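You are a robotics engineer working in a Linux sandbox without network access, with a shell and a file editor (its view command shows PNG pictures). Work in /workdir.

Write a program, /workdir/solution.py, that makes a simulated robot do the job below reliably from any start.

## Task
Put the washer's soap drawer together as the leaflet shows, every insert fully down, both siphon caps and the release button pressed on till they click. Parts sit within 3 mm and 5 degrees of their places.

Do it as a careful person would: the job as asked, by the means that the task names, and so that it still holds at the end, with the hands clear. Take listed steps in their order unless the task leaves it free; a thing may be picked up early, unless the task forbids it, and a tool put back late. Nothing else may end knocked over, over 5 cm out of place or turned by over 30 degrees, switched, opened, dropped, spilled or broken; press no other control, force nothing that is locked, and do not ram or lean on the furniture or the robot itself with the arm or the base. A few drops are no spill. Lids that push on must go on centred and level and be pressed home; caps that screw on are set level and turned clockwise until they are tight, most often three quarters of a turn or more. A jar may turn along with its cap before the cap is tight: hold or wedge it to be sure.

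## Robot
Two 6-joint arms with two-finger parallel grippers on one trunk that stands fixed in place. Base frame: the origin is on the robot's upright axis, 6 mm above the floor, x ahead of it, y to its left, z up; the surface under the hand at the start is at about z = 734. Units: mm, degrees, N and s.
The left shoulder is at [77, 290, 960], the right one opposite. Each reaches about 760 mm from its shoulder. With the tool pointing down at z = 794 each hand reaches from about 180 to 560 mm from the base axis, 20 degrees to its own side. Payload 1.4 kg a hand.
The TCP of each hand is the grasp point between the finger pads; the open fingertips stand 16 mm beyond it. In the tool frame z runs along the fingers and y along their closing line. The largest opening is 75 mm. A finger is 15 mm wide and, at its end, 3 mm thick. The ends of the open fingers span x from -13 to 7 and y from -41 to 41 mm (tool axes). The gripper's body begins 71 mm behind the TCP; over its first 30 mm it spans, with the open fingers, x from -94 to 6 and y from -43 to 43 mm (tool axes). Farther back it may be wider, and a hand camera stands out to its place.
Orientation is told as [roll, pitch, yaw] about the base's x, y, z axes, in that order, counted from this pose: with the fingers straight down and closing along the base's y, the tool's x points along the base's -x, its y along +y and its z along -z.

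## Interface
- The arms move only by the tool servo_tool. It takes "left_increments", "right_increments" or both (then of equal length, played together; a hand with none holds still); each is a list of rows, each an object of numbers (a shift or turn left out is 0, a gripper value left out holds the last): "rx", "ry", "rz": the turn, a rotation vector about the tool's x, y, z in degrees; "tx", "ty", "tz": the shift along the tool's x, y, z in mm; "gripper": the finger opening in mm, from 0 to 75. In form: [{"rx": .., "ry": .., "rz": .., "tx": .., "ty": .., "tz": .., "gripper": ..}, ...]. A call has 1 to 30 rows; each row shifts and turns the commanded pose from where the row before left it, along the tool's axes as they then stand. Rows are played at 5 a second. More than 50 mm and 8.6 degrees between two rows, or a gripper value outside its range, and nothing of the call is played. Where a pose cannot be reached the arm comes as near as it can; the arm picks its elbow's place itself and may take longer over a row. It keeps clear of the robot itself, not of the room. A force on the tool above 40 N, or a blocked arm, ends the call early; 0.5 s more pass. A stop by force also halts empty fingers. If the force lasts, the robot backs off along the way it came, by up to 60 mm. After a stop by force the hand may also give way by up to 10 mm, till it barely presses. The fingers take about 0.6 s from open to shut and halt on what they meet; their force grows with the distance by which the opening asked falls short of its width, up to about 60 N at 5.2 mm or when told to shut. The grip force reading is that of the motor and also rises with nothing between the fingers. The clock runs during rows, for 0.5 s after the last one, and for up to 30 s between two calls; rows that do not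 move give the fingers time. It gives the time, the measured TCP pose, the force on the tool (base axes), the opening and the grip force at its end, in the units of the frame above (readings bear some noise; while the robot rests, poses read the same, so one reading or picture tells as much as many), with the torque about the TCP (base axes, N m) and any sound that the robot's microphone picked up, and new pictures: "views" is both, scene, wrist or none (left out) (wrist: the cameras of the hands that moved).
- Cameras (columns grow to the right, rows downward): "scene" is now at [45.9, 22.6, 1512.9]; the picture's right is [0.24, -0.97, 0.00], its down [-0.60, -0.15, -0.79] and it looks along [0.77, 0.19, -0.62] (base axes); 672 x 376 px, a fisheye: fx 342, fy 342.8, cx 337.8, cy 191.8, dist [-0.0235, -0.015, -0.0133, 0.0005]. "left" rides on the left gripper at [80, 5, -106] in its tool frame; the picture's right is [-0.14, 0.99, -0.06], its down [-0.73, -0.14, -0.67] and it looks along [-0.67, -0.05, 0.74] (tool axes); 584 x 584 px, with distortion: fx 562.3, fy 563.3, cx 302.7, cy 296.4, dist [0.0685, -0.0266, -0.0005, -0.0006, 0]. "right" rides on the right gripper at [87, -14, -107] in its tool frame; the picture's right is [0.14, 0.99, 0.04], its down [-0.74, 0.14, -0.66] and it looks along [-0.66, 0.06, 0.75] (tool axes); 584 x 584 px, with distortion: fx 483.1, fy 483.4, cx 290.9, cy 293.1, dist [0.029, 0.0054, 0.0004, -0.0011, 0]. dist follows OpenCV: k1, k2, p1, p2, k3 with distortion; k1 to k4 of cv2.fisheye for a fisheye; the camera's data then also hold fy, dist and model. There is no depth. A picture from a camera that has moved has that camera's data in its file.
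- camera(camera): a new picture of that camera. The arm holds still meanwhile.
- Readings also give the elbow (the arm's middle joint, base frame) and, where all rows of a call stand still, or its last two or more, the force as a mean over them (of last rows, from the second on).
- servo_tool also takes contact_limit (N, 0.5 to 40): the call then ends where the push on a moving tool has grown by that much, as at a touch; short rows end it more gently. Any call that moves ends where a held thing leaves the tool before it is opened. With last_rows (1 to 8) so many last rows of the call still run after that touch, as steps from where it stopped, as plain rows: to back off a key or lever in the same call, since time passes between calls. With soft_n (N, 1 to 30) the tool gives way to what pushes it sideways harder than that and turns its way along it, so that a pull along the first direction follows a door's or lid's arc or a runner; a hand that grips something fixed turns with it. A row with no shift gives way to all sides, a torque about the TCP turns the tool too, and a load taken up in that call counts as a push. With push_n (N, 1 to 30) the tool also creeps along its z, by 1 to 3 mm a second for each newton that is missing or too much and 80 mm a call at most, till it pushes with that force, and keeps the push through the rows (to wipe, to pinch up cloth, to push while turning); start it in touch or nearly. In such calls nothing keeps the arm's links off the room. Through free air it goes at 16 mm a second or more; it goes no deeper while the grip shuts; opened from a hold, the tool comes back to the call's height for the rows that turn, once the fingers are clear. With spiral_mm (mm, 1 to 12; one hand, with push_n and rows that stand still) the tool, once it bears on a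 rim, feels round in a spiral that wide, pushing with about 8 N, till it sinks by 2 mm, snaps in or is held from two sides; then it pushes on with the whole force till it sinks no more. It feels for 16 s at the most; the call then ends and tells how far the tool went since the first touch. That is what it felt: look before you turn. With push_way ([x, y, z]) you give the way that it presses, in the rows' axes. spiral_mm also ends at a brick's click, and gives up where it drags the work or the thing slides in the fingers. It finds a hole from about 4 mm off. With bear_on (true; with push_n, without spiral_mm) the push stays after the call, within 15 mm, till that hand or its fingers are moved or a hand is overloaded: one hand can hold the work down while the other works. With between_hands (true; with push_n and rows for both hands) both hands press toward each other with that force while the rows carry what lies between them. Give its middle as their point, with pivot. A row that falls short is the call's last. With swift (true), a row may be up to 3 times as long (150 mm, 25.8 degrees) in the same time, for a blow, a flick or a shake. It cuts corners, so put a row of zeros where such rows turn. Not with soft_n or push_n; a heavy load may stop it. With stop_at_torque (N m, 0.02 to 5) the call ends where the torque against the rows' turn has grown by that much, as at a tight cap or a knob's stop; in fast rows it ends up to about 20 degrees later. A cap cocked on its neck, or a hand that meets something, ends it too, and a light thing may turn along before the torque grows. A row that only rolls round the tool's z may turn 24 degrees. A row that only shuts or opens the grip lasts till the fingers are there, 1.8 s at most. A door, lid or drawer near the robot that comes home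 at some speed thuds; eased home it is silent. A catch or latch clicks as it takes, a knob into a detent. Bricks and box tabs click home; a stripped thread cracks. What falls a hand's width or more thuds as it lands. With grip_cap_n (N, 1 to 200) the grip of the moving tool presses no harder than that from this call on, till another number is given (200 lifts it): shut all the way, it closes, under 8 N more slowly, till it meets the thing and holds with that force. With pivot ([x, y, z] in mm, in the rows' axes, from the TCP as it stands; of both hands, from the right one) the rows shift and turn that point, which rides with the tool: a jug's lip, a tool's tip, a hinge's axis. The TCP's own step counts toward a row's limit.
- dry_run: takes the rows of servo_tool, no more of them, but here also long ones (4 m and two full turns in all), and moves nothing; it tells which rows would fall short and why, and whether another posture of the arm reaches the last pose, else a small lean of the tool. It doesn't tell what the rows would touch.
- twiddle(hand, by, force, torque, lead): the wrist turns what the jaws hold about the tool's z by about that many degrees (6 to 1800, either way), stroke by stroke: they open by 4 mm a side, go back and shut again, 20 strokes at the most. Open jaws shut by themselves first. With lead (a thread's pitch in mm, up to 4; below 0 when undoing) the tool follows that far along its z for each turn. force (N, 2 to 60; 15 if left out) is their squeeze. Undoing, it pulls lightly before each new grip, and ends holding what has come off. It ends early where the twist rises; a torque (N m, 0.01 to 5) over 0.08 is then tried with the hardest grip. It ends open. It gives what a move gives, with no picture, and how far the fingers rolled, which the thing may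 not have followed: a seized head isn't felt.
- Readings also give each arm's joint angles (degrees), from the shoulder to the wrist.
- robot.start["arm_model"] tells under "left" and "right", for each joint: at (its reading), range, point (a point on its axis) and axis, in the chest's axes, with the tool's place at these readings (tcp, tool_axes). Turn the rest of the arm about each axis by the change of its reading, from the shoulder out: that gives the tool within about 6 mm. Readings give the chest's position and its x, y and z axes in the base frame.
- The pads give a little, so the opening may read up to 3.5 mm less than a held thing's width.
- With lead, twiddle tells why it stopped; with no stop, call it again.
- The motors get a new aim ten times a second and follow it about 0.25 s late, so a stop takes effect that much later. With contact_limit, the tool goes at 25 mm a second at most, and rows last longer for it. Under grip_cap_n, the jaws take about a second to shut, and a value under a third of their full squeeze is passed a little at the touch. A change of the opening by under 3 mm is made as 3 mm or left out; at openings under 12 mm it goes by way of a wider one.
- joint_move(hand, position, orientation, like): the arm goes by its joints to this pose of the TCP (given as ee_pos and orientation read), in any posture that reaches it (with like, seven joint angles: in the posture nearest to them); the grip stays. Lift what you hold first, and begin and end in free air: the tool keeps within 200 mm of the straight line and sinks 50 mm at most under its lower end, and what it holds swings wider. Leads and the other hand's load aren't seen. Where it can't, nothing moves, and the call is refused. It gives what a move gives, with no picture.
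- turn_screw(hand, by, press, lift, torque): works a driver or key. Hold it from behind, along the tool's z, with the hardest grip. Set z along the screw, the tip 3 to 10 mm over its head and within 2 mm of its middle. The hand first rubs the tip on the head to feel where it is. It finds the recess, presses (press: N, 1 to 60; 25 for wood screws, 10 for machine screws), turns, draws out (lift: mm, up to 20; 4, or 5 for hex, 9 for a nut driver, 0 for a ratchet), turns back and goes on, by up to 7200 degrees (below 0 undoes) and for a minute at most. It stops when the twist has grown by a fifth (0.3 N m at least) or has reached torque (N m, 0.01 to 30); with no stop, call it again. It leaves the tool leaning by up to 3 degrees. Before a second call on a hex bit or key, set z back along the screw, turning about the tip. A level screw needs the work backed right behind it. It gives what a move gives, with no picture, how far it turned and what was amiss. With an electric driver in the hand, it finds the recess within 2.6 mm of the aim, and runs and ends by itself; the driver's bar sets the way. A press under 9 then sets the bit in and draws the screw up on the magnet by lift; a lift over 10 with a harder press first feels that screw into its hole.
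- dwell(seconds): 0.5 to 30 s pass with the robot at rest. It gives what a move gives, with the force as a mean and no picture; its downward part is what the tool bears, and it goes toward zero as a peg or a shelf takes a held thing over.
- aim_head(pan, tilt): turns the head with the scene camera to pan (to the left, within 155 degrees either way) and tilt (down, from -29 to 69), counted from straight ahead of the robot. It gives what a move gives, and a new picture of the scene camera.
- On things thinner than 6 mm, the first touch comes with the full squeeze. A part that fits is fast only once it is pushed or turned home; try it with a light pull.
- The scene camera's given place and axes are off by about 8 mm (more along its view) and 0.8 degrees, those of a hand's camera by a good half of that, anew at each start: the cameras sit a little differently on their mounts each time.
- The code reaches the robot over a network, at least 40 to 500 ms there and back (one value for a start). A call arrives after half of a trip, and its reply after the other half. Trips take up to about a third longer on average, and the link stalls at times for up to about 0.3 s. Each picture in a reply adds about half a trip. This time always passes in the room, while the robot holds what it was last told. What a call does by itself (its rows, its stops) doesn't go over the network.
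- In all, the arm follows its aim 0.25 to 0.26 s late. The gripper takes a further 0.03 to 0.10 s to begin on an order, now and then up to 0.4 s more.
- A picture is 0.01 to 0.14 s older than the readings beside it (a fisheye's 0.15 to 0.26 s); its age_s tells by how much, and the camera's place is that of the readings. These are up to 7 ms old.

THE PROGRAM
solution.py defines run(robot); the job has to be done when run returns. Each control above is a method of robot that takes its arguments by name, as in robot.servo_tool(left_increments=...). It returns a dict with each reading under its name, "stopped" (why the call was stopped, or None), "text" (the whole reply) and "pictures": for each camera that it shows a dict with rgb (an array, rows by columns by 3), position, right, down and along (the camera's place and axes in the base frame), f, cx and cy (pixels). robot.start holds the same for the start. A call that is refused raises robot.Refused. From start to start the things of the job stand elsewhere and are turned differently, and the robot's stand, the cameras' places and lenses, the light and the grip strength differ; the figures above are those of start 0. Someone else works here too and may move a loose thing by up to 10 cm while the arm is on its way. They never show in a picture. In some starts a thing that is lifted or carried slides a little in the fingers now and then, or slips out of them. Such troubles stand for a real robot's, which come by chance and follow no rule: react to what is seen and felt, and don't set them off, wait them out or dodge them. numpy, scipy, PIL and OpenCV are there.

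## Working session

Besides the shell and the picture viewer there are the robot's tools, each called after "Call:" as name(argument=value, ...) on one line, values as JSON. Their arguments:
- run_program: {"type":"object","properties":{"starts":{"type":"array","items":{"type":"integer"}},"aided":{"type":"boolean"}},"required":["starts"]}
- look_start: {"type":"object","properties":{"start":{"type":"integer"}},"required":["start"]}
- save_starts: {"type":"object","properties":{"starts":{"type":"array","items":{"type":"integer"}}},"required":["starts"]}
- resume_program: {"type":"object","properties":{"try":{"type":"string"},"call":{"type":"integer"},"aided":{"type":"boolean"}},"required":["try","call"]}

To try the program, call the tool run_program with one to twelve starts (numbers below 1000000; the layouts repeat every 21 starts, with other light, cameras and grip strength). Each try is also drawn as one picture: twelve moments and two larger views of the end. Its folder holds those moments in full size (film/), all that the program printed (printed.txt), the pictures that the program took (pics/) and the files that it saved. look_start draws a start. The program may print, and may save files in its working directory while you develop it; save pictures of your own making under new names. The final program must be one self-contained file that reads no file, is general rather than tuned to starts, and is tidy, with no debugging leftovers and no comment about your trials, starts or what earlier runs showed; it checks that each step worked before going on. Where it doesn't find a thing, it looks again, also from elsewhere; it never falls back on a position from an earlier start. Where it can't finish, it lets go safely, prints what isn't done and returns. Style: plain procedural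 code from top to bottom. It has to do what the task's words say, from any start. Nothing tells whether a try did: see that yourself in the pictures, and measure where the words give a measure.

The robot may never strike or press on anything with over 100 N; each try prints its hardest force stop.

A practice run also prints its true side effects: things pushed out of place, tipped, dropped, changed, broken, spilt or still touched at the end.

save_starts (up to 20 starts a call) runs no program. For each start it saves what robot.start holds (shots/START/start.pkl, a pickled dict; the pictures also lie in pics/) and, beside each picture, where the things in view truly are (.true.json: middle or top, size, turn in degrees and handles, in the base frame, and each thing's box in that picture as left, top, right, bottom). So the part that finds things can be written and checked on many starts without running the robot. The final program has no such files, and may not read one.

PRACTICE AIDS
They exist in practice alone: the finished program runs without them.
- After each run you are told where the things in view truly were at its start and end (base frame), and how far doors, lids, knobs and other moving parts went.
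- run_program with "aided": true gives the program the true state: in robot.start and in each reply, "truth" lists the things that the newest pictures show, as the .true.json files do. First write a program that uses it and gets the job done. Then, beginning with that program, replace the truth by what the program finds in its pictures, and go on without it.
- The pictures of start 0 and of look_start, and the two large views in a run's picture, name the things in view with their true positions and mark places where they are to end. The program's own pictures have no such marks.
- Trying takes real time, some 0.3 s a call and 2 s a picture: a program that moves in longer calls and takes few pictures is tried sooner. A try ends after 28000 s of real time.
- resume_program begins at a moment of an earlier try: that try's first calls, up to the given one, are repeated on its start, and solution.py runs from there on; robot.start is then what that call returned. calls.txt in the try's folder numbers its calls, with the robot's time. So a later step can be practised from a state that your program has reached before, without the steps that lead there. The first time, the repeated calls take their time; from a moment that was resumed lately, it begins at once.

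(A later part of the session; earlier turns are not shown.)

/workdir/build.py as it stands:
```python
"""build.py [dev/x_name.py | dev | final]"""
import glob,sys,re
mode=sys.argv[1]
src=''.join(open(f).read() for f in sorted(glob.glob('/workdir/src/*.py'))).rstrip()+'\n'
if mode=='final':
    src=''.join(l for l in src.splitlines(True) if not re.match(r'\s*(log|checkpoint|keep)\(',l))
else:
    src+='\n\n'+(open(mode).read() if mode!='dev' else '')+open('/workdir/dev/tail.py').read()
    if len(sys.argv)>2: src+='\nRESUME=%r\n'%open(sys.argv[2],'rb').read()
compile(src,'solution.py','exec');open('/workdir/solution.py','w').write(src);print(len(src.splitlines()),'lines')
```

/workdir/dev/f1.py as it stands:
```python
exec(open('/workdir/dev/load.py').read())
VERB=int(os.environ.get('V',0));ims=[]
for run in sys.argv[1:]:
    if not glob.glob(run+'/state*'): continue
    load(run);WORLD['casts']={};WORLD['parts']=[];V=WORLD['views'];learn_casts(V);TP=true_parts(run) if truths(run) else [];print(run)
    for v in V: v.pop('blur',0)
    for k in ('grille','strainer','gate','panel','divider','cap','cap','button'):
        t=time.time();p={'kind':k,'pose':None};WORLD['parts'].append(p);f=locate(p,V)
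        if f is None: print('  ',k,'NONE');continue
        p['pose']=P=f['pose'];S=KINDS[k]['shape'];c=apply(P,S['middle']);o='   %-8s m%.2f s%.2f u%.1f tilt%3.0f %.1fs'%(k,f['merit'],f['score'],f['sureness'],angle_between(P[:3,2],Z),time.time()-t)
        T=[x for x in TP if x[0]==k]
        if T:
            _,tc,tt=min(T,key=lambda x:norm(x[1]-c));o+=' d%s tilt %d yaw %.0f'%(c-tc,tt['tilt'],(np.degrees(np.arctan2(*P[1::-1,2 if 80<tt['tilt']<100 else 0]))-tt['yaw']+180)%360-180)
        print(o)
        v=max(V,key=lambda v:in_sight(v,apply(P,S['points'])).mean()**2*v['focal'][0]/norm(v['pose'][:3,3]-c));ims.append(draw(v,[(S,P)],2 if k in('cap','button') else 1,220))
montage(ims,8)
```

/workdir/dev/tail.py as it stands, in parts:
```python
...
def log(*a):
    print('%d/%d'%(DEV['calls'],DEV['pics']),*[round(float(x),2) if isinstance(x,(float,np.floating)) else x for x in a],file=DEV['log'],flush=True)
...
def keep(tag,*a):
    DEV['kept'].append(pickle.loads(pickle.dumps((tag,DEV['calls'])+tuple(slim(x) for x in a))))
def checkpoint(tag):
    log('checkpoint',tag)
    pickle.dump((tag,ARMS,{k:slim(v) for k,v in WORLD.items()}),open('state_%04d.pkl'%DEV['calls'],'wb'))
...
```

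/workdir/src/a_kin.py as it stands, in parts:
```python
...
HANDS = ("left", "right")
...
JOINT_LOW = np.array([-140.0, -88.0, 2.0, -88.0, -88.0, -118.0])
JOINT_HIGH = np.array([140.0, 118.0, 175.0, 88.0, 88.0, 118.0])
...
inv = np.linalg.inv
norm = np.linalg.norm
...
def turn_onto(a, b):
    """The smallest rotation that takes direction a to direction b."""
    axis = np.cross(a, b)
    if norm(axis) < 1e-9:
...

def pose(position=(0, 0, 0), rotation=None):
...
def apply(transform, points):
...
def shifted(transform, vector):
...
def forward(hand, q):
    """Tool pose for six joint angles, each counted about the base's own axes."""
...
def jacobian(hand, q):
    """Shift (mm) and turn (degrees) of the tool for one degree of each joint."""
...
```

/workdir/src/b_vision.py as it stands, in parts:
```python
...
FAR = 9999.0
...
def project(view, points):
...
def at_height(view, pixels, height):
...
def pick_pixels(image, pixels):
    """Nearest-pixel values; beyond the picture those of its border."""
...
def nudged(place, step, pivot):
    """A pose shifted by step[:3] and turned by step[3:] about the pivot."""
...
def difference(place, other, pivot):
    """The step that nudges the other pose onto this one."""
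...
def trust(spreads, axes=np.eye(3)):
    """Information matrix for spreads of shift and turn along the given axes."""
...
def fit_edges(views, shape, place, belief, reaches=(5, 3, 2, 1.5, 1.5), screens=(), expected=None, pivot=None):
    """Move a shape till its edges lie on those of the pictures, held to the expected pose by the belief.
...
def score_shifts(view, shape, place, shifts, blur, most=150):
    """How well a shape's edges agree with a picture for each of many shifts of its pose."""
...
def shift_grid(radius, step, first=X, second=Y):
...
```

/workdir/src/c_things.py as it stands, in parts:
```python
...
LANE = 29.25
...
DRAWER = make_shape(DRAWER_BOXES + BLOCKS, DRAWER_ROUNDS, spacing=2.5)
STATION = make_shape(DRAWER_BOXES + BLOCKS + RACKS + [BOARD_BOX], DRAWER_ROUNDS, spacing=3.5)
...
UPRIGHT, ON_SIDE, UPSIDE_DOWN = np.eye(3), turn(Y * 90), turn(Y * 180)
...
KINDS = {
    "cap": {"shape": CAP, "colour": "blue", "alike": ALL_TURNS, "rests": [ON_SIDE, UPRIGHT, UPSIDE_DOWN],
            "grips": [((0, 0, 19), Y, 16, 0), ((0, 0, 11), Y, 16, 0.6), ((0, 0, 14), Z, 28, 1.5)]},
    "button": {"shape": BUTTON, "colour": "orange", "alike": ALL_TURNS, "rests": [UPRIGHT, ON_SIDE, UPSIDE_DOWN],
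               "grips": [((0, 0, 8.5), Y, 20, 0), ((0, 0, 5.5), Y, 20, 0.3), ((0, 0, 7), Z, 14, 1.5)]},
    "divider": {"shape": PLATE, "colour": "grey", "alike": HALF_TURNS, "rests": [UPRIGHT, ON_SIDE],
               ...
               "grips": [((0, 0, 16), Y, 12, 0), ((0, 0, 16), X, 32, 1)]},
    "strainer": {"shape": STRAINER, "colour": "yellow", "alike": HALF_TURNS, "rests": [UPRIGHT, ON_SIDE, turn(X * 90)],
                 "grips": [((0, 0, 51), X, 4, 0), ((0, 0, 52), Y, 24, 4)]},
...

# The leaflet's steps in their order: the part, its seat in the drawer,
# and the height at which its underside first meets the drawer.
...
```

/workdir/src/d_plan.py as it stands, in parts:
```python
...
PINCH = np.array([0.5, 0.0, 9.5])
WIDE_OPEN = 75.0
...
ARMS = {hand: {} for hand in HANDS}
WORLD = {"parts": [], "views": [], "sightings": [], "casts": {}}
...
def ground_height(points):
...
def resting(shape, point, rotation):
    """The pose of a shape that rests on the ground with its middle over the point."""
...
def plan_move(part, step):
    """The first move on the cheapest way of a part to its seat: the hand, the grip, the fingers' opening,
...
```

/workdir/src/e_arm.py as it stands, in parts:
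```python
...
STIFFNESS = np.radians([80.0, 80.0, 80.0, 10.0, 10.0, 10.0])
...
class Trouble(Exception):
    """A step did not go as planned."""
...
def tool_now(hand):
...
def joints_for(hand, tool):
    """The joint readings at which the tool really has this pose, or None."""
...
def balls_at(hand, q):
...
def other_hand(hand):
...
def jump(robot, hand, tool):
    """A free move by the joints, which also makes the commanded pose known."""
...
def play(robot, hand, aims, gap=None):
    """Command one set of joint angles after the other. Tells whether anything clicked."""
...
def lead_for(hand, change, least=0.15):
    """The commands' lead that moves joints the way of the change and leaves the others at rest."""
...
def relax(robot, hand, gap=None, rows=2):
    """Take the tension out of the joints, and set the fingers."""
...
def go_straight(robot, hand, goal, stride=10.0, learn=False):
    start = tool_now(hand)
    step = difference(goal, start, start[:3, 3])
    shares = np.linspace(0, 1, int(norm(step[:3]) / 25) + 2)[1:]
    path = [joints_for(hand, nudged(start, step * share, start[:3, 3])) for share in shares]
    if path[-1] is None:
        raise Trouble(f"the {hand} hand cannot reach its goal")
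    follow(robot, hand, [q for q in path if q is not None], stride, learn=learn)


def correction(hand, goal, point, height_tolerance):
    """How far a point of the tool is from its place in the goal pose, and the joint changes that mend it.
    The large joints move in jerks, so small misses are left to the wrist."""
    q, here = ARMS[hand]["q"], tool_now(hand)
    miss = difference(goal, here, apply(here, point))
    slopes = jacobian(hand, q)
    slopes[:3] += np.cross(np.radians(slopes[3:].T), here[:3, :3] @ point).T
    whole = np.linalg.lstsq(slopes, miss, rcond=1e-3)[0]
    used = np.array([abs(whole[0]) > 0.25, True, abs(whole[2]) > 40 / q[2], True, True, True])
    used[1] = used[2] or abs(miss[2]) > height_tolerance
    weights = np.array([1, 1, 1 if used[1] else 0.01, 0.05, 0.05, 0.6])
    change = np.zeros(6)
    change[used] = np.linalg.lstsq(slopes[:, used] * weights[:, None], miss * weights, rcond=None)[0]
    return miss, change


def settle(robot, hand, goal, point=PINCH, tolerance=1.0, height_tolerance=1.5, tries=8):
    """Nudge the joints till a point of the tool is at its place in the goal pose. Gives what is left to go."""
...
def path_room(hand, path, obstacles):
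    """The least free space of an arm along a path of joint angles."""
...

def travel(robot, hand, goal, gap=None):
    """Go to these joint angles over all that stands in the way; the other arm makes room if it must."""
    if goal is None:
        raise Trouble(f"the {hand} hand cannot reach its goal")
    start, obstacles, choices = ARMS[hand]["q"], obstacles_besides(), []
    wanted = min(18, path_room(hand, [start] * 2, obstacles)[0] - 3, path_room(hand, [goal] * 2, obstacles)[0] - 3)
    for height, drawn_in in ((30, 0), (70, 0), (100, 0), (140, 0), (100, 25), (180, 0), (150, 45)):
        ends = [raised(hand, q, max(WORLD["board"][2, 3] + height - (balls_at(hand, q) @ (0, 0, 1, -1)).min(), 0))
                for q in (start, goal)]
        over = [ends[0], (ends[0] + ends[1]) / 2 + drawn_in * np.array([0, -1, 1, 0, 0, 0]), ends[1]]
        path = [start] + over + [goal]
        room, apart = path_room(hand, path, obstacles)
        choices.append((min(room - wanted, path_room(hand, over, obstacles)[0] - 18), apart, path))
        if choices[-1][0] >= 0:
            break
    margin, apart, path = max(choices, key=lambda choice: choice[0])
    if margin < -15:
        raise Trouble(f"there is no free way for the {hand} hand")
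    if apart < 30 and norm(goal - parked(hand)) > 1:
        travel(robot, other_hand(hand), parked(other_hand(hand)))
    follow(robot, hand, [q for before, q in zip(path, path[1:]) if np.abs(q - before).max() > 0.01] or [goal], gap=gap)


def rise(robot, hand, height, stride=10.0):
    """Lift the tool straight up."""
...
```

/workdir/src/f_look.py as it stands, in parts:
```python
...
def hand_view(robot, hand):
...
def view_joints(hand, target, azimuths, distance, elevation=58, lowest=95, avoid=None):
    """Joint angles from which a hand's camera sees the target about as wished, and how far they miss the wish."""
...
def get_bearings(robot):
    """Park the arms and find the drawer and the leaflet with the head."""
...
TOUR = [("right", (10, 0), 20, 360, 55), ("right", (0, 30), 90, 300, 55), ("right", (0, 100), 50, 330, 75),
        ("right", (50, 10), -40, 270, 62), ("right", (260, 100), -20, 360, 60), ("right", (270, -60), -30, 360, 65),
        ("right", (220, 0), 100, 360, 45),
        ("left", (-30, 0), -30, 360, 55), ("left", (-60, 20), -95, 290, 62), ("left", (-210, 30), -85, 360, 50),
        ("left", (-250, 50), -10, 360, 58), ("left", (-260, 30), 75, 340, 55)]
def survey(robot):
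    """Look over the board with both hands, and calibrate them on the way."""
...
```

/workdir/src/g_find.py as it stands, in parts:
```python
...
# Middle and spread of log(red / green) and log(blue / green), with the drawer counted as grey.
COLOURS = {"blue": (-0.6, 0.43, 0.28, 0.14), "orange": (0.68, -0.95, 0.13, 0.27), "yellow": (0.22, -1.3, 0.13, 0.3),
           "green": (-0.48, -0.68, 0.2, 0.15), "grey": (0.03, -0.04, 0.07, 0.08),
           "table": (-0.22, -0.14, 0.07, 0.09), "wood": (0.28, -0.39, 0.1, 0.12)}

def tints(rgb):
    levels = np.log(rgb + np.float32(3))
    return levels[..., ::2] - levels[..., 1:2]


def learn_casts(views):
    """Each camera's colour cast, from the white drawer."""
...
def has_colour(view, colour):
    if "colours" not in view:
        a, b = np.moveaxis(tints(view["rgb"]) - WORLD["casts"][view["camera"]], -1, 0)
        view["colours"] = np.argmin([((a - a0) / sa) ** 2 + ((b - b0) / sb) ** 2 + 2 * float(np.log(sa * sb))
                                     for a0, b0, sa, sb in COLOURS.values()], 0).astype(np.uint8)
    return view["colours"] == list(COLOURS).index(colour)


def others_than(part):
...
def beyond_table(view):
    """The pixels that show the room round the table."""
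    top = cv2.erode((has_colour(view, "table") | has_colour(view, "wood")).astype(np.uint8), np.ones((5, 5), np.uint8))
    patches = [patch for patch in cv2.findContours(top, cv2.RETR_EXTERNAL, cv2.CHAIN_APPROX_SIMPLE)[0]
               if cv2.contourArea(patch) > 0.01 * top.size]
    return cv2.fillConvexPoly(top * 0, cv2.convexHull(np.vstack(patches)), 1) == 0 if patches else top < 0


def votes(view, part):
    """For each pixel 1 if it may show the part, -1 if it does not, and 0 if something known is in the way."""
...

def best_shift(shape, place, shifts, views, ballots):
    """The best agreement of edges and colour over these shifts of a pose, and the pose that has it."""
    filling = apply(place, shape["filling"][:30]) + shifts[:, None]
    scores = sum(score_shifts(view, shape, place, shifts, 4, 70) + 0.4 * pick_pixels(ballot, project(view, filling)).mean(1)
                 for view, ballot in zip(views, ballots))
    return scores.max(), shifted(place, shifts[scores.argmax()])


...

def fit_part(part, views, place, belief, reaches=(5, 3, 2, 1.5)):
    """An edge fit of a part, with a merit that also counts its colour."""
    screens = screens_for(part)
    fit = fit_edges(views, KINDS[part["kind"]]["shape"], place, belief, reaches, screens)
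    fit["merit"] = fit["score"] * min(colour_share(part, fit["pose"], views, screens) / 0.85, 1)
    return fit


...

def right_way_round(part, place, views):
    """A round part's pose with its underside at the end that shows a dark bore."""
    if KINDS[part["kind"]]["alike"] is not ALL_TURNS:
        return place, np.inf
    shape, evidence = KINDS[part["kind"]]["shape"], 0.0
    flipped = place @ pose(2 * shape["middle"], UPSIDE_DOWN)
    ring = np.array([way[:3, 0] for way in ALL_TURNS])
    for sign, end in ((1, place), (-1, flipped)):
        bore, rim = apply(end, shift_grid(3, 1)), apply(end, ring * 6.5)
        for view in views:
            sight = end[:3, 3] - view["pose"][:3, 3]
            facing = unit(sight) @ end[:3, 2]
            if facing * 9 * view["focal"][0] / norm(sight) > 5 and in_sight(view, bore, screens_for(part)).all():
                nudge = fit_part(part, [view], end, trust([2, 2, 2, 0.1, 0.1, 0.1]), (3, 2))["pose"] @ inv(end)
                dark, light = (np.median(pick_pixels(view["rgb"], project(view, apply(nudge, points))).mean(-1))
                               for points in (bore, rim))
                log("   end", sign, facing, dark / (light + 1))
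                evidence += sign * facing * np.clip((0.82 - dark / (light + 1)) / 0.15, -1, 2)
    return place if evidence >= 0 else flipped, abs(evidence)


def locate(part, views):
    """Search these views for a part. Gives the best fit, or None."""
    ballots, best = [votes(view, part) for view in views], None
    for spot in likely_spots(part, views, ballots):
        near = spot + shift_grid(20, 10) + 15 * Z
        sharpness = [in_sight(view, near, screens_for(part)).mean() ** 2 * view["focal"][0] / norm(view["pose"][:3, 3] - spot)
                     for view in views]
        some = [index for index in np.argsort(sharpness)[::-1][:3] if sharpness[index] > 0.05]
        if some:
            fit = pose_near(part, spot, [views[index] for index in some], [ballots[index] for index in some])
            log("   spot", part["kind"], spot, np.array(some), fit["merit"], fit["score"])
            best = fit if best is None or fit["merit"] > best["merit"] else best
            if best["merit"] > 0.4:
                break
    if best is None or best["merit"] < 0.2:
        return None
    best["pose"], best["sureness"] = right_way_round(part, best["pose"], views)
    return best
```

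View /tmp/m.png

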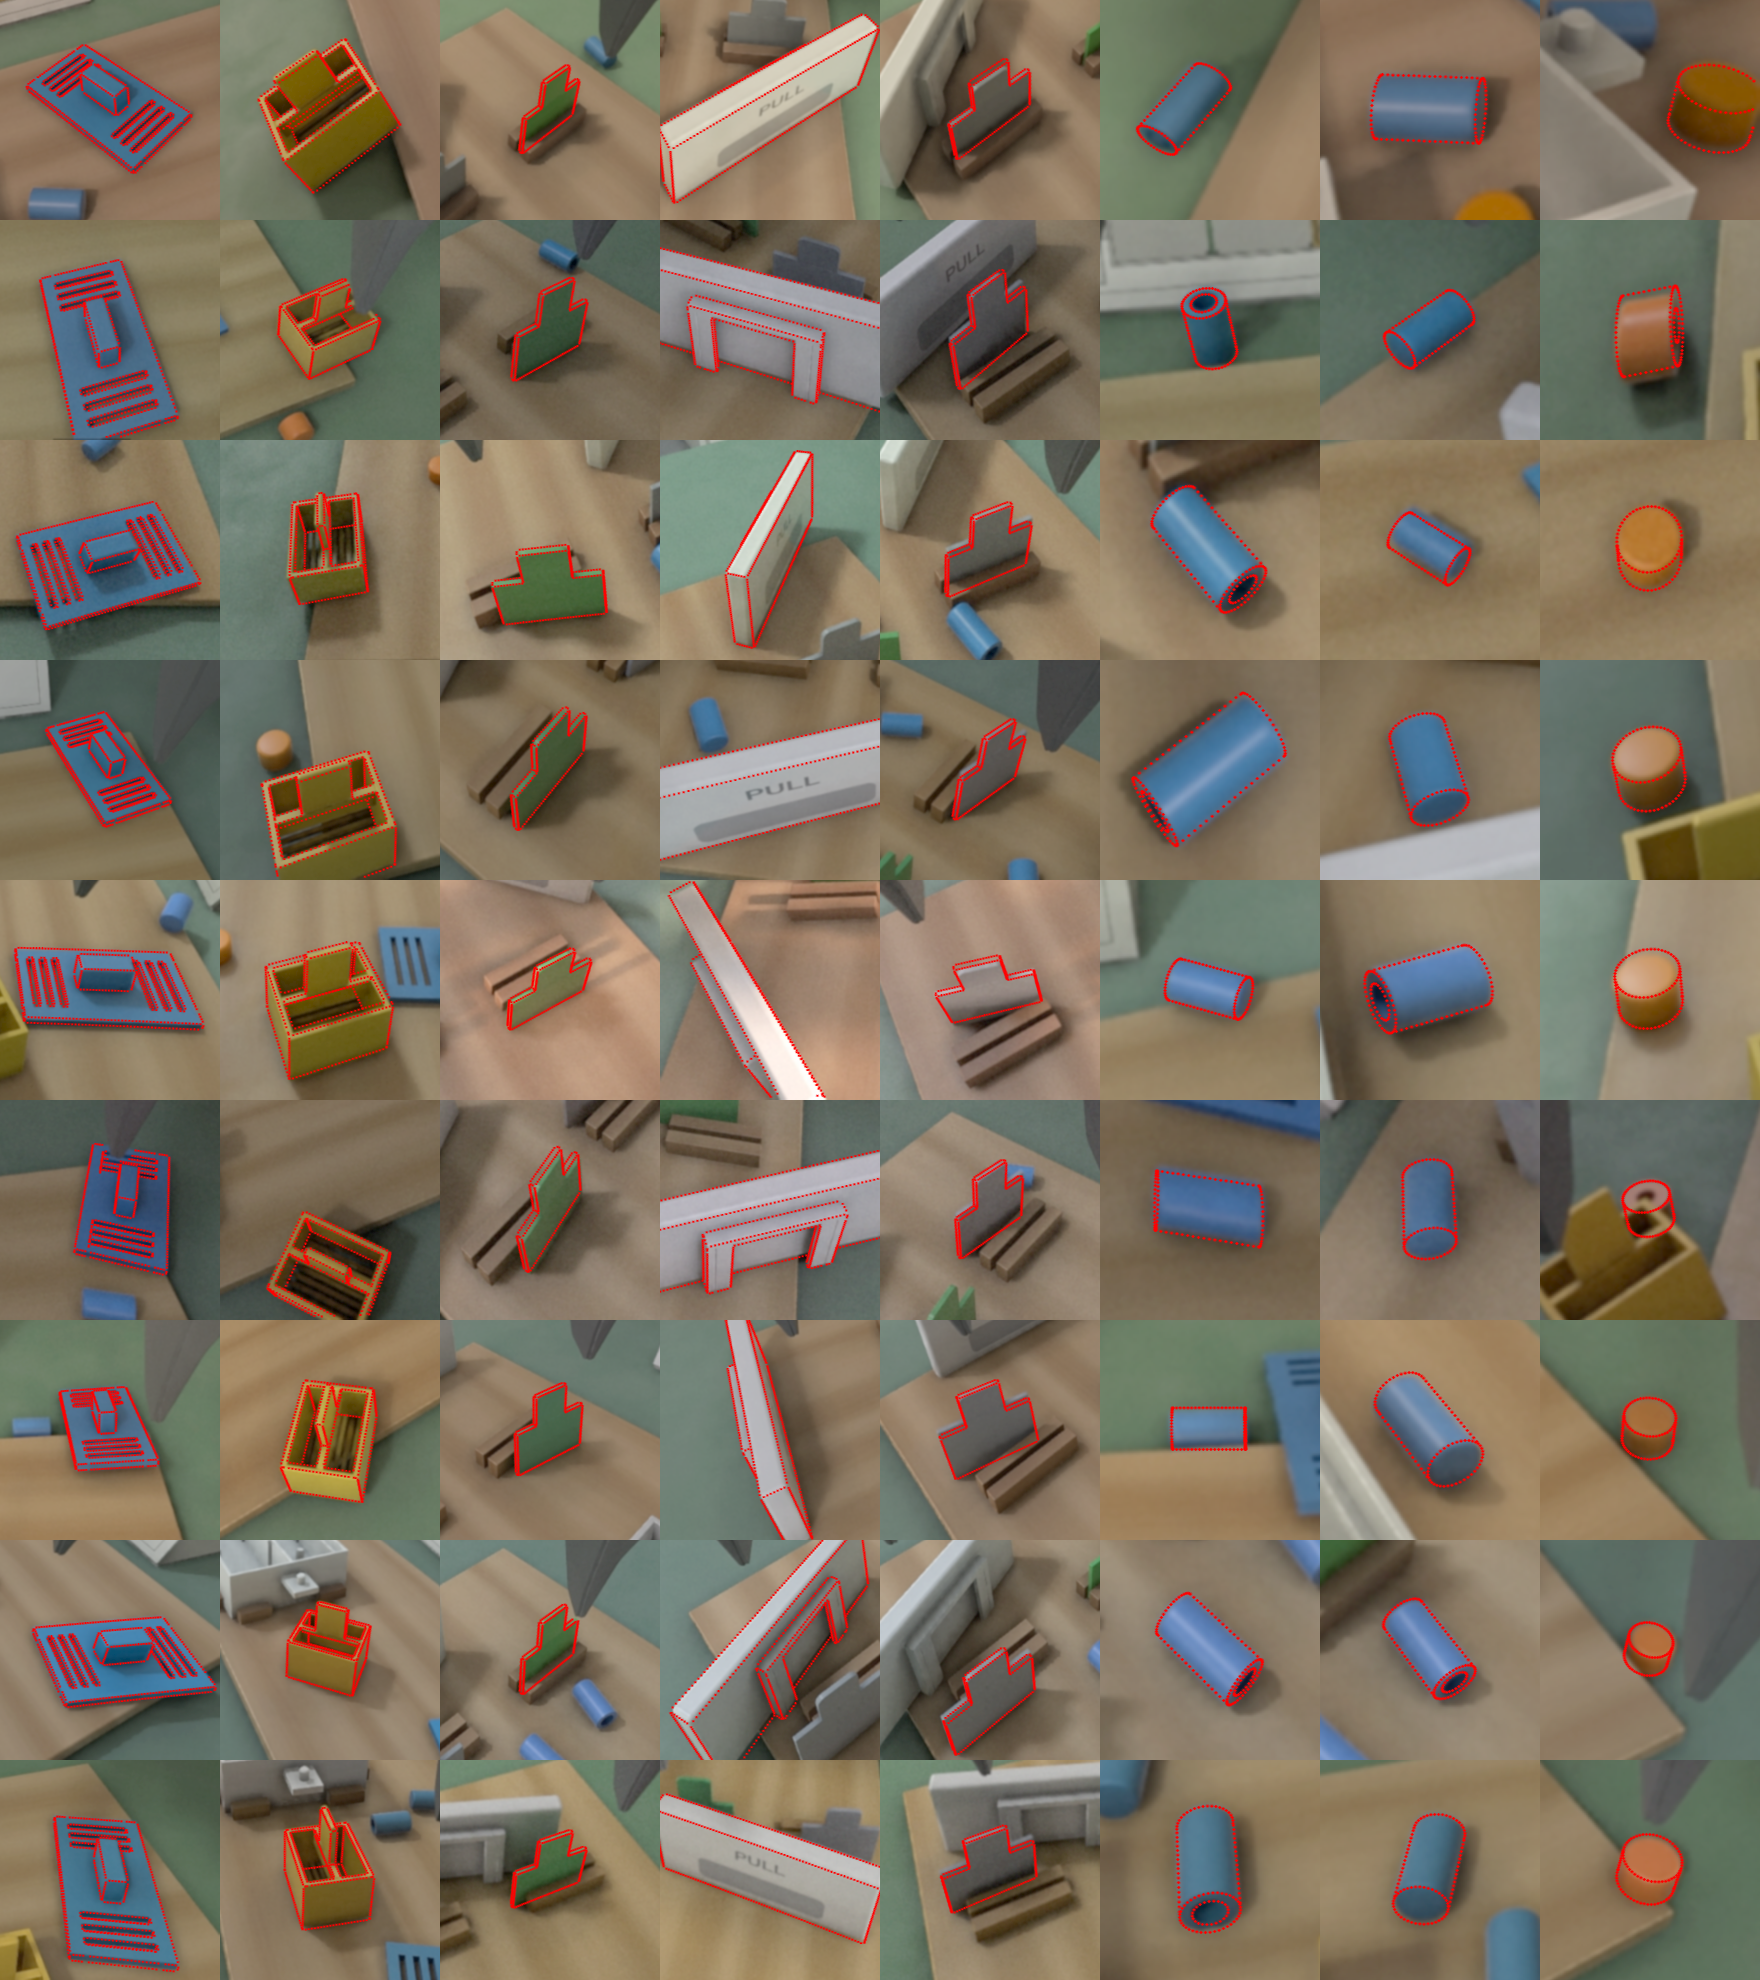

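```bash
cd /workdir && python - <<'E'
p='src/g_find.py';s=open(p).read()
a=s.index('COLOURS = {');b=s.index('def tints')
s=s[:a]+'''COLOURS = [("blue", -0.6, 0.43, 0.28, 0.14), ("warm", 0.68, -0.95, 0.13, 0.3), ("warm", 0.22, -1.3, 0.13, 0.3),
           ("green", -0.48, -0.68, 0.2, 0.15), ("grey", 0.03, -0.04, 0.07, 0.08),
           ("ground", -0.22, -0.14, 0.07, 0.09), ("ground", 0.28, -0.39, 0.1, 0.12)]


'''+s[b:]
s=s.replace("for a0, b0, sa, sb in COLOURS.values()]","for _, a0, b0, sa, sb in COLOURS]")
s=s.replace('''return view["colours"] == list(COLOURS).index(colour)''','''return np.array([entry[0] == colour for entry in COLOURS])[view["colours"]]''')
s=s.replace('''(has_colour(view, "table") | has_colour(view, "wood")).astype''','''has_colour(view, "ground").astype''')
s=s.replace('''def best_shift(shape''','''def magnification(view, point):
    return view["focal"][0] / norm(view["pose"][:3, 3] - point)


def best_shift(shape''')
s=s.replace('''    filling = apply(place, shape["filling"][:30]) + shifts[:, None]
    scores = sum(score_shifts(view, shape, place, shifts, 4, 70) + 0.4 * pick_pixels(ballot, project(view, filling)).mean(1)
                 for view, ballot in zip(views, ballots))
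''','''    filling, scores = apply(place, shape["filling"][:30]) + shifts[:, None], 0
    for view, ballot in zip(views, ballots):
        blur = 2.5 * max(magnification(view, place[:3, 3]), 1.3)
        blur = view["blur"] if abs((view.get("blur") or 0) - blur) < 1.5 else int(blur + 0.5)
        scores += score_shifts(view, shape, place, shifts, blur, 70) + 0.4 * pick_pixels(ballot, project(view, filling)).mean(1)
''')
s=s.replace('''** 2 * view["focal"][0] / norm(view["pose"][:3, 3] - spot)
                     for view in views]''','''** 2 * magnification(view, spot) for view in views]''')
s=s.replace("reaches=(5, 3, 2, 1.5)):\n    \"\"\"An edge fit","reaches=(7, 5, 3, 2, 1.5)):\n    \"\"\"An edge fit")
s+='''def track(part, views, place, belief, shifts, turns=((0, 0, 0),)):
    """Fit a part that is near this pose, by one of the shifts and turns."""
    shape, ballots = KINDS[part["kind"]]["shape"], [votes(view, part) for view in views]
    guesses = [best_shift(shape, nudged(place, np.r_[0, 0, 0, angles], apply(place, shape["middle"])), shifts, views, ballots)
               for angles in turns]
    fit = fit_part(part, views, max(guesses, key=lambda guess: guess[0])[1], belief)
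    keep("track", part["kind"], views, fit, place)
    return fit


def track_lying(part, views, radius=10):
    tilted = np.abs(part["pose"][2, :3]).max() < 0.995 and abs(part["pose"][2, 2]) > 0.1
    belief = trust([4, 4, 2.5] + [3 if tilted else 0.7] * 2 + [5])
    return track(part, views, part["pose"], belief, shift_grid(radius, 1.2), np.outer((-5, 0, 5), Z))


def registered(view):
    """A hand's view, its pose mended by what it shows of the drawer and the board."""
    screens = [(KINDS[part["kind"]]["shape"], part["pose"]) for part in others_than(None)]
    pivot = at_height(view, view["centre"] * (1, 0.6), WORLD["board"][2, 3])[0]
    fit = fit_edges([view], STATION, WORLD["board"], trust([2] * 3 + [0.3] * 3), (7, 5, 3, 2, 1.5), screens, pivot=pivot)
    if fit["score"] > 0.5 and fit["count"] > 100:
        view["pose"] = WORLD["board"] @ inv(fit["pose"]) @ view["pose"]
    return view


def best_look(robot, target, azimuths, distance, elevation=58):
    """Look at a point with the hand that can do it best."""
    choices = {hand: view_joints(hand, target, azimuths, distance, elevation, 80) for hand in HANDS}
    hand = min(HANDS, key=lambda hand: choices[hand][1] + norm(tool_now(hand)[:3, 3] - target) / 600)
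    travel(robot, hand, choices[hand][0], WIDE_OPEN)
    return registered(hand_view(robot, hand))


def azimuth_of(direction):
    return float(np.degrees(np.arctan2(direction[1], direction[0])))


def inspect(robot, part):
    """Look closely at a part whose pose is known roughly. Tells whether it is there."""
    shape, views = KINDS[part["kind"]]["shape"], []
    azimuths, elevation = range(0, 360, 15), 58
    for _ in range(3):
        if part["sureness"] < 1 and abs(part["pose"][2, 2]) < 0.5:
            azimuths, elevation = azimuth_of(part["pose"][:3, 2]) + np.array([0, 180]) + (0, 25, -25)[len(views)], 45
        views.append(best_look(robot, apply(part["pose"], shape["middle"]), azimuths, 170 + norm(shape["size"]) / 2, elevation))
        fit = track_lying(part, views)
        if fit["merit"] < 0.5:
            fit = max([fit, locate(part, views) or fit], key=lambda choice: choice["merit"])
        log("inspect", part["kind"], fit["merit"], difference(fit["pose"], part["pose"], fit["pivot"]))
        if fit["merit"] > 0.33:
            part["pose"], part["sureness"] = right_way_round(part, fit["pose"], views, part["sureness"] * ("sureness" not in fit))
            if part["sureness"] > 0.5 and (fit["merit"] > 0.5 or len(views) > 1):
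                return True
        azimuths = azimuth_of(views[-1]["pose"][:3, 2]) + np.array([-70, 70])
    return fit["merit"] > 0.33


def search_for(robot, part):
    """Look for a part where it was last, then all over the board."""
    views = []
    stops = [(part["last"], azimuth, 330, 70) for azimuth in (-40, 40) if "last" in part]
    stops += [(apply(WORLD["board"], (*target, 25)), azimuth + 15, distance + 40, elevation)
              for _, target, azimuth, distance, elevation in TOUR]
    for target, azimuth, distance, elevation in stops:
        views = views[-4:] + [best_look(robot, target, [azimuth], distance, elevation)]
        fit = locate(part, views) if len(views) > 1 else None
        if fit and fit["merit"] > 0.33:
            part.update(pose=fit["pose"], sureness=fit["sureness"])
            if inspect(robot, part):
                return
            part["pose"] = None
    raise Trouble(f"the {part['kind']} is not to be found")


def find_parts(robot):
    """Find all parts in the views of the survey, the larger of each colour first."""
    views = WORLD.pop("views")
    learn_casts(views)
    views = [registered(view) if view["camera"] in HANDS else view for view in views]
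    for kind in ("grille", "strainer", "gate", "panel", "divider", "cap", "cap", "button"):
        part = {"kind": kind, "pose": None}
        WORLD["parts"].append(part)
        fit = locate(part, views)
        if fit and fit["merit"] > 0.33:
            part.update(pose=fit["pose"], sureness=fit["sureness"])
        else:
            search_for(robot, part)


'''
s=s.replace('''def right_way_round(part, place, views):''','''def right_way_round(part, place, views, evidence=0.0):''')
s=s.replace('''    shape, evidence = KINDS[part["kind"]]["shape"], 0.0
    flipped = place @ pose(2 * shape["middle"], UPSIDE_DOWN)''','''    flipped = place @ pose(2 * KINDS[part["kind"]]["shape"]["middle"], UPSIDE_DOWN)''')
s=s.replace("np.clip((0.82 - dark / (light + 1)) / 0.15, -1, 2)","np.clip((0.75 - dark / (light + 1)) / 0.15, -1.2, 2)")
open(p,'w').write(s)

p='src/e_arm.py';s=open(p).read()
s=s.replace('''        raise Trouble(f"the {hand} hand cannot reach its goal")
    start, obstacles, choices''','''        raise Trouble(f"the {hand} hand cannot reach its goal")
    if ARMS[hand]["astray"]:
        rise(robot, hand, 70)
        jump(robot, hand, forward(hand, np.clip(ARMS[hand]["q"], JOINT_LOW + 2, JOINT_HIGH - 2)))
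    start, obstacles, choices''')
s=s.replace('''    slopes = jacobian(hand, q)
    slopes[:3] += np.cross(np.radians(slopes[3:].T), here[:3, :3] @ point).T
    whole''','''    slopes = point_slopes(hand, point)
    whole''')
s=s.replace('''def correction(hand''','''def point_slopes(hand, point):
    """The Jacobian of a point that rides with the tool."""
    slopes = jacobian(hand, ARMS[hand]["q"] + ARMS[hand]["offsets"])
    slopes[:3] += np.cross(np.radians(slopes[3:].T), tool_now(hand)[:3, :3] @ point).T
    return slopes


def lead_for_force(hand, point, force):
    """The commands' lead with which a point of the tool exerts a force (N)."""
    return np.degrees(point_slopes(hand, point)[:3].T @ force) / 1000 / STIFFNESS


def correction(hand''')
open(p,'w').write(s)
E
cat > src/h_handle.py <<'E'
# ---------------------------------------------------------------------------
# Taking parts and setting them down
# ---------------------------------------------------------------------------
def lose(part):
    """Note that a part's pose is no longer known."""
    for hand, arm in ARMS.items():
        if arm["held"] is part:
            part["pose"], arm["held"] = tool_now(hand) @ part["in_hand"], None
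    part["last"] = np.r_[part["pose"][:2, 3], WORLD["board"][2, 3]]
    part["pose"] = None
    return Trouble(f"the {part['kind']} is not where it should be")


def check_hold(hand):
    part = ARMS[hand]["held"]
    if not max(part["width"] - 4.5, 0.4) < ARMS[hand]["gap"] < part["width"] + 3:
        raise lose(part)


def take(robot, part, move):
    """Come over a part, see where it is from there, grip it and lift it."""
    hand, grip = move["hand"], move["grip"]
    part["pose"] = move["start"]
    travel(robot, hand, joints_for(hand, shifted(part["pose"] @ grip, 30 * Z)), move["opening"])
    fit = track_lying(part, [hand_view(robot, hand)])
    log("take", part["kind"], fit["merit"], fit["count"], difference(fit["pose"], part["pose"], fit["pivot"]))
    if fit["merit"] < 0.33:
        raise lose(part)
    change = difference(fit["pose"], part["pose"], apply(part["pose"] @ grip, PINCH))
    goal = nudged(part["pose"] @ grip, change * (1, 1, 1, 0, 0, 1), apply(part["pose"] @ grip, PINCH))
    go_straight(robot, hand, shifted(goal, 20 * Z), 6)
    settle(robot, hand, shifted(goal, 20 * Z), tolerance=1.5, height_tolerance=4)
    go_straight(robot, hand, goal, 5)
    miss = settle(robot, hand, goal, tolerance=1.0, height_tolerance=1.2, tries=6)
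    play(robot, hand, [ARMS[hand]["aim"]] * 2, move["width"] + 6)
    play(robot, hand, [ARMS[hand]["aim"]] * 4, 0)
    log("gripped", miss, ARMS[hand]["gap"], difference(tool_now(hand), goal, apply(goal, PINCH)))
    slip = (inv(tool_now(hand)) @ goal @ pose(PINCH))[:3, 3] - PINCH
    part.update(pose=None, in_hand=shifted(inv(grip), slip * (1, 0, 1)), width=move["width"])
    ARMS[hand]["held"] = part
    check_hold(hand)
    rise(robot, hand, 50, 8)
    check_hold(hand)


def see_in_hand(part, hand, views, radius=6):
    """Find how a part lies between the fingers."""
    tool = tool_now(hand)
    x, y, z = tool[:3, :3].T
    fit = track(part, views, tool @ part["in_hand"], trust([2, 0.7, 2, 1, 4, 1], tool[:3, :3]),
                shift_grid(radius, 1, x, z), np.outer(np.arange(-2, 3) * radius * 0.7, y))
    log("in hand", len(views), fit["merit"], fit["count"], difference(inv(tool) @ fit["pose"], part["in_hand"], PINCH))
    if fit["merit"] > 0.3:
        part["in_hand"] = inv(tool) @ fit["pose"]
    return fit["merit"] > 0.3


def let_go(robot, hand, spare):
    part = ARMS[hand]["held"]
    relax(robot, hand)
    part["pose"], ARMS[hand]["held"] = tool_now(hand) @ part["in_hand"], None
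    play(robot, hand, [ARMS[hand]["aim"]] * 2, part["width"] + 3)
    relax(robot, hand, part["width"] + spare)
    rise(robot, hand, 50, 6)


def set_down(robot, hand, target):
    """Stand or lay the held part on the ground, in about the target pose."""
    part = ARMS[hand]["held"]
    kind = KINDS[part["kind"]]
    goal = target @ inv(part["in_hand"])
    travel(robot, hand, joints_for(hand, shifted(goal, 30 * Z)))
    check_hold(hand)
    see_in_hand(part, hand, [hand_view(robot, hand)])
    points = apply(goal @ part["in_hand"], kind["shape"]["points"])
    goal = shifted(goal, Z * (ground_height(points) - points[:, 2]).max())
    go_straight(robot, hand, shifted(goal, -2 * Z), 4)
    for _ in range(4):
        before = tool_now(hand)
        go_straight(robot, hand, shifted(before, -3 * Z), 2)
        log("down", difference(tool_now(hand), goal, apply(goal, PINCH)), ARMS[hand]["force"])
        if before[2, 3] - tool_now(hand)[2, 3] < 1:
            break
    let_go(robot, hand, 20)
    rotation = part["pose"][:3, :3]
    up = rotation @ max((rest.T @ Z for rest in kind["rests"]), key=lambda way: abs(way @ rotation[2]))
    level = turn_onto(up * np.sign(up[2]), Z) @ rotation
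    part["pose"] = resting(kind["shape"], apply(part["pose"], kind["shape"]["middle"]), level)


E
cat > src/i_insert.py <<'E'
# ---------------------------------------------------------------------------
# Putting a held part into the drawer
# ---------------------------------------------------------------------------
def drawer_in(view, expected, point, screens):
    """The drawer's pose as a view has it, most exact about the given point."""
    right, down, _ = view["pose"][:3, :3].T
    shifts = shift_grid(9, 0.7, right, down)
    guess = shifted(expected, shifts[score_shifts(view, DRAWER, expected, shifts, 4, 500).argmax()])
    fit = fit_edges([view], DRAWER, guess, trust([4] * 3 + [0.6] * 3), (7, 5, 3, 2, 1.5, 1.5), screens, expected, point)
    log("  drawer", view["camera"], fit["score"], fit["count"], difference(fit["pose"], expected, point))
    keep("drawer", view, fit)
    return fit["pose"] if fit["score"] > 0.42 and fit["count"] > 60 else None


def watch_with(robot, watcher, point, across):
    """Bring the free hand to where its camera sees a point from the side. Tells whether it can."""
    holder = other_hand(watcher)
    balls = balls_at(holder, ARMS[holder]["q"])
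    balls = np.vstack([balls + (0, 0, height, 0) for height in (-50, 0, 30)])
    q, _ = view_joints(watcher, point, azimuth_of(across) + np.array([0, 180]), 220, 42, 75, balls)
    if q is not None:
        travel(robot, watcher, q, WIDE_OPEN, yielding=False)
    return q is not None


def views_of_seat(robot, hand, part, watched, drawer, point):
    """Views of a hand, and of the other if it watches, matched up by the drawer; and the drawer's pose in them."""
    views, drawers = [], []
    for camera in [hand] + [other_hand(hand)] * watched:
        view = hand_view(robot, camera)
        screens = [(KINDS[one["kind"]]["shape"], tool_now(hand) @ one["in_hand"] if one is ARMS[hand]["held"] else one["pose"])
                   for one in others_than(part) + [part]]
        seen = drawer_in(view, drawer if camera == hand else WORLD["drawer"], point, screens)
        if seen is None and camera == hand:
            raise Trouble(f"the {hand} hand's camera does not find the drawer")
        if seen is not None:
            drawers.append(seen)
            views.append(dict(view, pose=drawers[0] @ inv(seen) @ view["pose"]))
    return views, drawers[0]


def misplacement(hand, seat):
    """Shift and turn of the held part from its seat, along the drawer's axes."""
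    miss = difference(tool_now(hand) @ ARMS[hand]["held"]["in_hand"], seat, seat[:3, 3])
    return (miss.reshape(2, 3) @ WORLD["drawer"][:3, :3]).ravel()


def tool_for(hand, seat, offset):
    """The tool pose at which the held part is so far shifted and turned from its seat."""
    step = (np.reshape(offset, (2, 3)) @ WORLD["drawer"][:3, :3].T).ravel()
    return nudged(seat, step, seat[:3, 3]) @ inv(ARMS[hand]["held"]["in_hand"])


def line_up(robot, hand, step, target):
    """Bring the held part just over the mouth of its seat. Gives the seat as this arm sees it."""
    part, drawer = ARMS[hand]["held"], WORLD["drawer"]
    in_drawer, depth = inv(drawer) @ target, step["mouth"] - step["seat"][2]
    entry = np.r_[step["feel"][0], depth, step["tilt"], 0]
    travel(robot, hand, joints_for(hand, tool_for(hand, target, entry + (0, 0, 58 - step["mouth"], 0, 0, 0))))
    check_hold(hand)
    point = apply(tool_now(hand) @ part["in_hand"], 10 * Z)
    watched = watch_with(robot, other_hand(hand), point, tool_now(hand)[:3, 1])
    for radius in (7, 3):
        views, drawer = views_of_seat(robot, hand, part, watched, drawer, point)
        if not see_in_hand(part, hand, views, radius):
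            raise Trouble(f"the {part['kind']} is not to be seen in the hand")
        seat = drawer @ in_drawer
        goal = tool_for(hand, seat, entry + (0, 0, 5, 0, 0, 0))
        if radius > 3:
            go_straight(robot, hand, goal, 4)
        miss = settle(robot, hand, goal, part["in_hand"][:3, 3], 0.6, 1.5)
        log("lined up", miss, misplacement(hand, seat))
    return seat, watched


def lean_towards(robot, hand, goal, force, extra=0.0, rows=3):
    """Command a tool pose near by while the held part's underside bears down with about this force."""
    arm, q = ARMS[hand], joints_for(hand, goal)
    if q is None:
        raise Trouble(f"the {hand} hand cannot reach its goal")
    aim = q + lead_for(hand, q - arm["q"], 0.03) + extra + lead_for_force(hand, arm["held"]["in_hand"][:3, 3], force)
    return play(robot, hand, list(np.linspace(arm["aim"], aim, rows + 1)[1:]) + [aim])


def feel_in(robot, hand, step, seat):
    """Land the part on the mouth of its seat and slide it about till it sinks in."""
    depth, axes = step["mouth"] - step["seat"][2], WORLD["drawer"][:3, :2]
    shove = np.zeros(2)
    for index, spot in enumerate(step["feel"]):
        for _ in range(10):
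            before = misplacement(hand, seat)
            wanted = np.clip(spot - before[:2], -1, 1)
            goal = tool_for(hand, seat, np.r_[before[:2] + wanted, before[2] - 3, step["tilt"], 0])
            lean_towards(robot, hand, goal, axes @ shove)
            now = misplacement(hand, seat)
            log("  feel", index, now - (0, 0, depth, 0, 0, 0), shove, ARMS[hand]["force"])
            if now[2] < depth - step["sunk"]:
                return True
            if before[2] - now[2] < 0.5 and now[2] < depth + 3:
                if index == 0 or (np.abs(spot - now[:2]) < 0.4).all():
                    break
                shove = np.clip(shove + 0.35 * (wanted - (now - before)[:2]), -3, 3)
    return False


def push_home(robot, hand, step, seat):
    """Push the part down its seat, harder while it does not move. Tells whether it clicked."""
    force, clicked = 0.0, False
    for _ in range(40):
        before = misplacement(hand, seat)
        clicked = lean_towards(robot, hand, tool_for(hand, seat, (0, 0, before[2] - np.clip(before[2], 2, 6), 0, 0, 0)), -force * Z)
        now = misplacement(hand, seat)
        log("  push", force, now, ARMS[hand]["force"], ARMS[hand]["gap"])
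        if before[2] - now[2] < 1.5:
            force += 4
        if clicked or force > step["force"]:
            break
    return clicked


E
cat > src/z_run.py <<'E'
def run(robot):
    pass
E
python - <<'E'
p='/workdir/src/c_things.py';s=open(p).read()
a=s.index("# The leaflet's steps")
s=s[:a]+'''# The leaflet's steps in their order. seat: the part's place in the drawer. mouth: the height at which its
# underside first meets the drawer. It is offered with a tilt (about x and y), lands at the first spot of feel
# and is slid towards the others till it has sunk in; then it is pushed with up to that force.
AROUND = [(0, 0), (0, 0), (1.2, 0), (0, 1.2), (-1.2, 0), (0, -1.2)]
STEPS = [dict(zip(("name", "kind", "seat", "mouth", "tilt", "feel", "sunk", "force"), row)) for row in (
    ("first siphon cap", "cap", (-58, LANE, 7), 29.5, (0, 0), AROUND, 4, 33),
    ("second siphon cap", "cap", (65, LANE, 7), 29.5, (0, 0), AROUND, 4, 33),
    ("divider", "divider", (0, LANE, 3), 48, (-3, 0), [(0, -1.5), (0, 1.5)], 6, 16),
    ("grille", "grille", (56, LANE, 41.5), 48, (-3, 1.5), [(-1.5, -1.5), (1.5, 1.5)], 3, 12),
    ("liquid gate", "gate", (-25, -LANE, 3), 48, (-3, 0), [(0, -1.5), (0, 1.5)], 6, 16),
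    ("strainer", "strainer", (84.5, -LANE, 3), 48, (-3, 3), [(-1.5, -1.5), (1.5, 1.5)], 6, 16),
    ("release button", "button", (128, 0, 36), 45.5, (0, 0), AROUND, 3, 33),
    ("front panel", "panel", (-117.5, 0, 0), 48, (-3, 0), [(-1.2, 1.2), (1.5, 1.2), (0, -1.5)], 6, 16))]


'''
open(p,'w').write(s)
p='/workdir/src/e_arm.py';s=open(p).read()
s=s.replace("def travel(robot, hand, goal, gap=None):","def travel(robot, hand, goal, gap=None, yielding=True):")
s=s.replace('''        choices.append((min(room - wanted, path_room(hand, over, obstacles)[0] - 18), apart, path))''','''        choices.append((min(room - wanted, path_room(hand, over, obstacles)[0] - 18, FAR if yielding else apart - 30), apart, path))''')
s=s.replace("if apart < 30 and norm(","if apart < 30 and yielding and norm(")
open(p,'w').write(s)
E
cat > dev/x_a.py <<'E'
ORDER=[2,3,5,6]
def run(robot):
    get_bearings(robot);survey(robot);find_parts(robot);checkpoint(0);resume(robot,0)
def resume(robot,tag):
    for n in range(tag,len(ORDER)):
        step=STEPS[ORDER[n]]
        part=[p for p in WORLD['parts'] if p['kind']==step['kind'] and 'done' not in p][0]
        try:
          for k in range(4):
            inspect(robot,part)
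            m=plan_move(part,step)
            if m is None: log('no plan');break
            log('plan',step['name'],m['hand'],m['cost'],m['final'],m['opening'],[round(np.degrees(np.arcsin((m[k]@m['grip'])[2,0]))) for k in('start','target')])
            take(robot,part,m);h=m['hand']
            if not m['final']: set_down(robot,h,m['target']);continue
            seat,w=line_up(robot,h,step,m['target'])
            if feel_in(robot,h,step,seat) or step['force']>30: push_home(robot,h,step,seat)
            relax(robot,h);log('relaxed',misplacement(h,seat))
            let_go(robot,h,7)
            views,d=views_of_seat(robot,h,part,w,WORLD['drawer'],seat[:3,3]+40*Z)
            s=d@inv(WORLD['drawer'])@m['target']
            f=track(part,views,s,trust([1,1,3,1,1,1]),np.outer(np.arange(-8,50,.7),Z));log('RESULT',step['name'],f['merit'],difference(f['pose'],s,s[:3,3]))
            break
        except Trouble as t: log('TROUBLE',t);return
        part['done']=1;checkpoint(n+1)
E
python build.py dev/x_a.py
```

```text
1697 lines
```

Call:
run_program(starts=[0], aided=true)

```text
start 0: the program ran to its end; ended at 128 s after 53 calls; force stops 0; side effects: none; picture: runs/012_start0/film.png
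truly, at the start (base frame, mm): grey divider middle [515.0, 223.0, 776.0], turned -86.0 degrees; green liquid gate middle [420.0, 195.0, 776.0], turned -105.0 degrees; yellow strainer middle [394.0, -291.0, 776.0], turned 13.0 degrees; blue grille middle [547.0, -324.0, 757.0], turned 18.0 degrees; front panel middle [520.0, 337.0, 778.0], turned 139.0 degrees; blue siphon cap middle [489.0, 191.0, 753.0], turned 123.0 degrees; blue siphon cap middle [555.0, -238.0, 753.0], turned -161.0 degrees; orange release button middle [466.0, -212.0, 752.0], turned -131.0 degrees; soap drawer middle [450.0, -14.0, 769.0], turned -86.0 degrees; drawer work board middle [489.0, 0.0, 746.0], turned -86.0 degrees
truly, at the end (base frame, mm): grey divider middle [515.0, 223.0, 776.0], turned -86.0 degrees; green liquid gate middle [420.0, 195.0, 776.0], turned -105.0 degrees; yellow strainer middle [394.0, -291.0, 776.0], turned 13.0 degrees; blue grille middle [547.0, -324.0, 757.0], turned 18.0 degrees; front panel middle [520.0, 337.0, 778.0], turned 139.0 degrees; blue siphon cap middle [489.0, 191.0, 753.0], turned 123.0 degrees; blue siphon cap middle [555.0, -238.0, 753.0], turned -161.0 degrees; orange release button middle [466.0, -212.0, 752.0], turned -131.0 degrees; soap drawer middle [450.0, -14.0, 769.0], turned -86.0 degrees; drawer work board middle [489.0, 0.0, 746.0], turned -86.0 degrees; soap drawer leaflet middle [753.0, -112.0, 866.0], turned -81.0 degrees
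Traceback (most recent call last):
  File "solution.py", line 1692, in run
    else: _run(Proxy(robot))
          ~~~~^^^^^^^^^^^^^^
  File "solution.py", line 1627, in run
    get_bearings(robot);survey(robot);find_parts(robot);checkpoint(0);resume(robot,0)
                                      ~~~~~~~~~~^^^^^^^
  File "solution.py", line 1408, in find_parts
    search_for(robot, part)
    ~~~~~~~~~~^^^^^^^^^^^^^
  File "solution.py", line 1393, in search_for
    raise Trouble(f"the {part['kind']} is not to be found")
<run_path>.Trouble: the strainer is not to be found

calls 53 pics 25 sim 128 real 105 wait 67
```

```bash
cd /workdir && sed -i 's/"colour": "yellow"/"colour": "warm"/; s/"colour": "orange"/"colour": "warm"/' src/c_things.py && python dev/f1.py runs/010_start1 runs/011_start115 runs/011_start120 | grep -E "button|strainer" && python build.py dev/x_a.py
```

```text
   strainer m0.69 s0.69 uinf tilt 13 1.3s
   button   m0.78 s0.78 u3.5 tilt  0 0.4s
   strainer m0.64 s0.64 uinf tilt 13 1.3s d[ 0.1  0.8 -0.7] tilt 13 yaw 0
   button   m0.61 s0.79 u0.0 tilt  0 1.1s d[ 1.  -0.8 -0.3] tilt 180 yaw -76
   strainer m0.62 s0.62 uinf tilt  0 1.0s d[-0.2 -0.9 -2.5] tilt 0 yaw 1
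   button   m0.35 s0.54 u0.9 tilt  0 1.4s d[-0.7 -0.2  0.1] tilt 0 yaw 24
1697 lines
```

Call:
run_program(starts=[0], aided=true)

```text
start 0: the program ran to its end; ended at 343 s after 212 calls; force stops 0; side effects: drawer button is still touched; picture: runs/013_start0/film.png
truly, at the start (base frame, mm): grey divider middle [515.0, 223.0, 776.0], turned -86.0 degrees; green liquid gate middle [420.0, 195.0, 776.0], turned -105.0 degrees; yellow strainer middle [394.0, -291.0, 776.0], turned 13.0 degrees; blue grille middle [547.0, -324.0, 757.0], turned 18.0 degrees; front panel middle [520.0, 337.0, 778.0], turned 139.0 degrees; blue siphon cap middle [489.0, 191.0, 753.0], turned 123.0 degrees; blue siphon cap middle [555.0, -238.0, 753.0], turned -161.0 degrees; orange release button middle [466.0, -212.0, 752.0], turned -131.0 degrees; soap drawer middle [450.0, -14.0, 769.0], turned -86.0 degrees; drawer work board middle [489.0, 0.0, 746.0], turned -86.0 degrees
truly, at the end (base frame, mm): grey divider middle [479.0, 1.0, 780.0], turned -86.0 degrees; yellow strainer middle [426.0, -89.0, 780.0], turned 94.0 degrees; blue grille middle [483.0, -56.0, 797.0], turned 94.0 degrees; front panel middle [520.0, 337.0, 778.0], turned 139.0 degrees; blue siphon cap middle [554.0, -235.0, 753.0], turned 127.0 degrees; orange release button middle [458.0, -131.0, 814.0], turned -169.0 degrees; soap drawer middle [450.0, -13.0, 769.0], turned -86.0 degrees; drawer work board middle [489.0, 0.0, 746.0], turned -86.0 degrees; soap drawer leaflet middle [753.0, -112.0, 866.0], turned -81.0 degrees
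calls 212 pics 41 sim 343 real 423 wait 373
```

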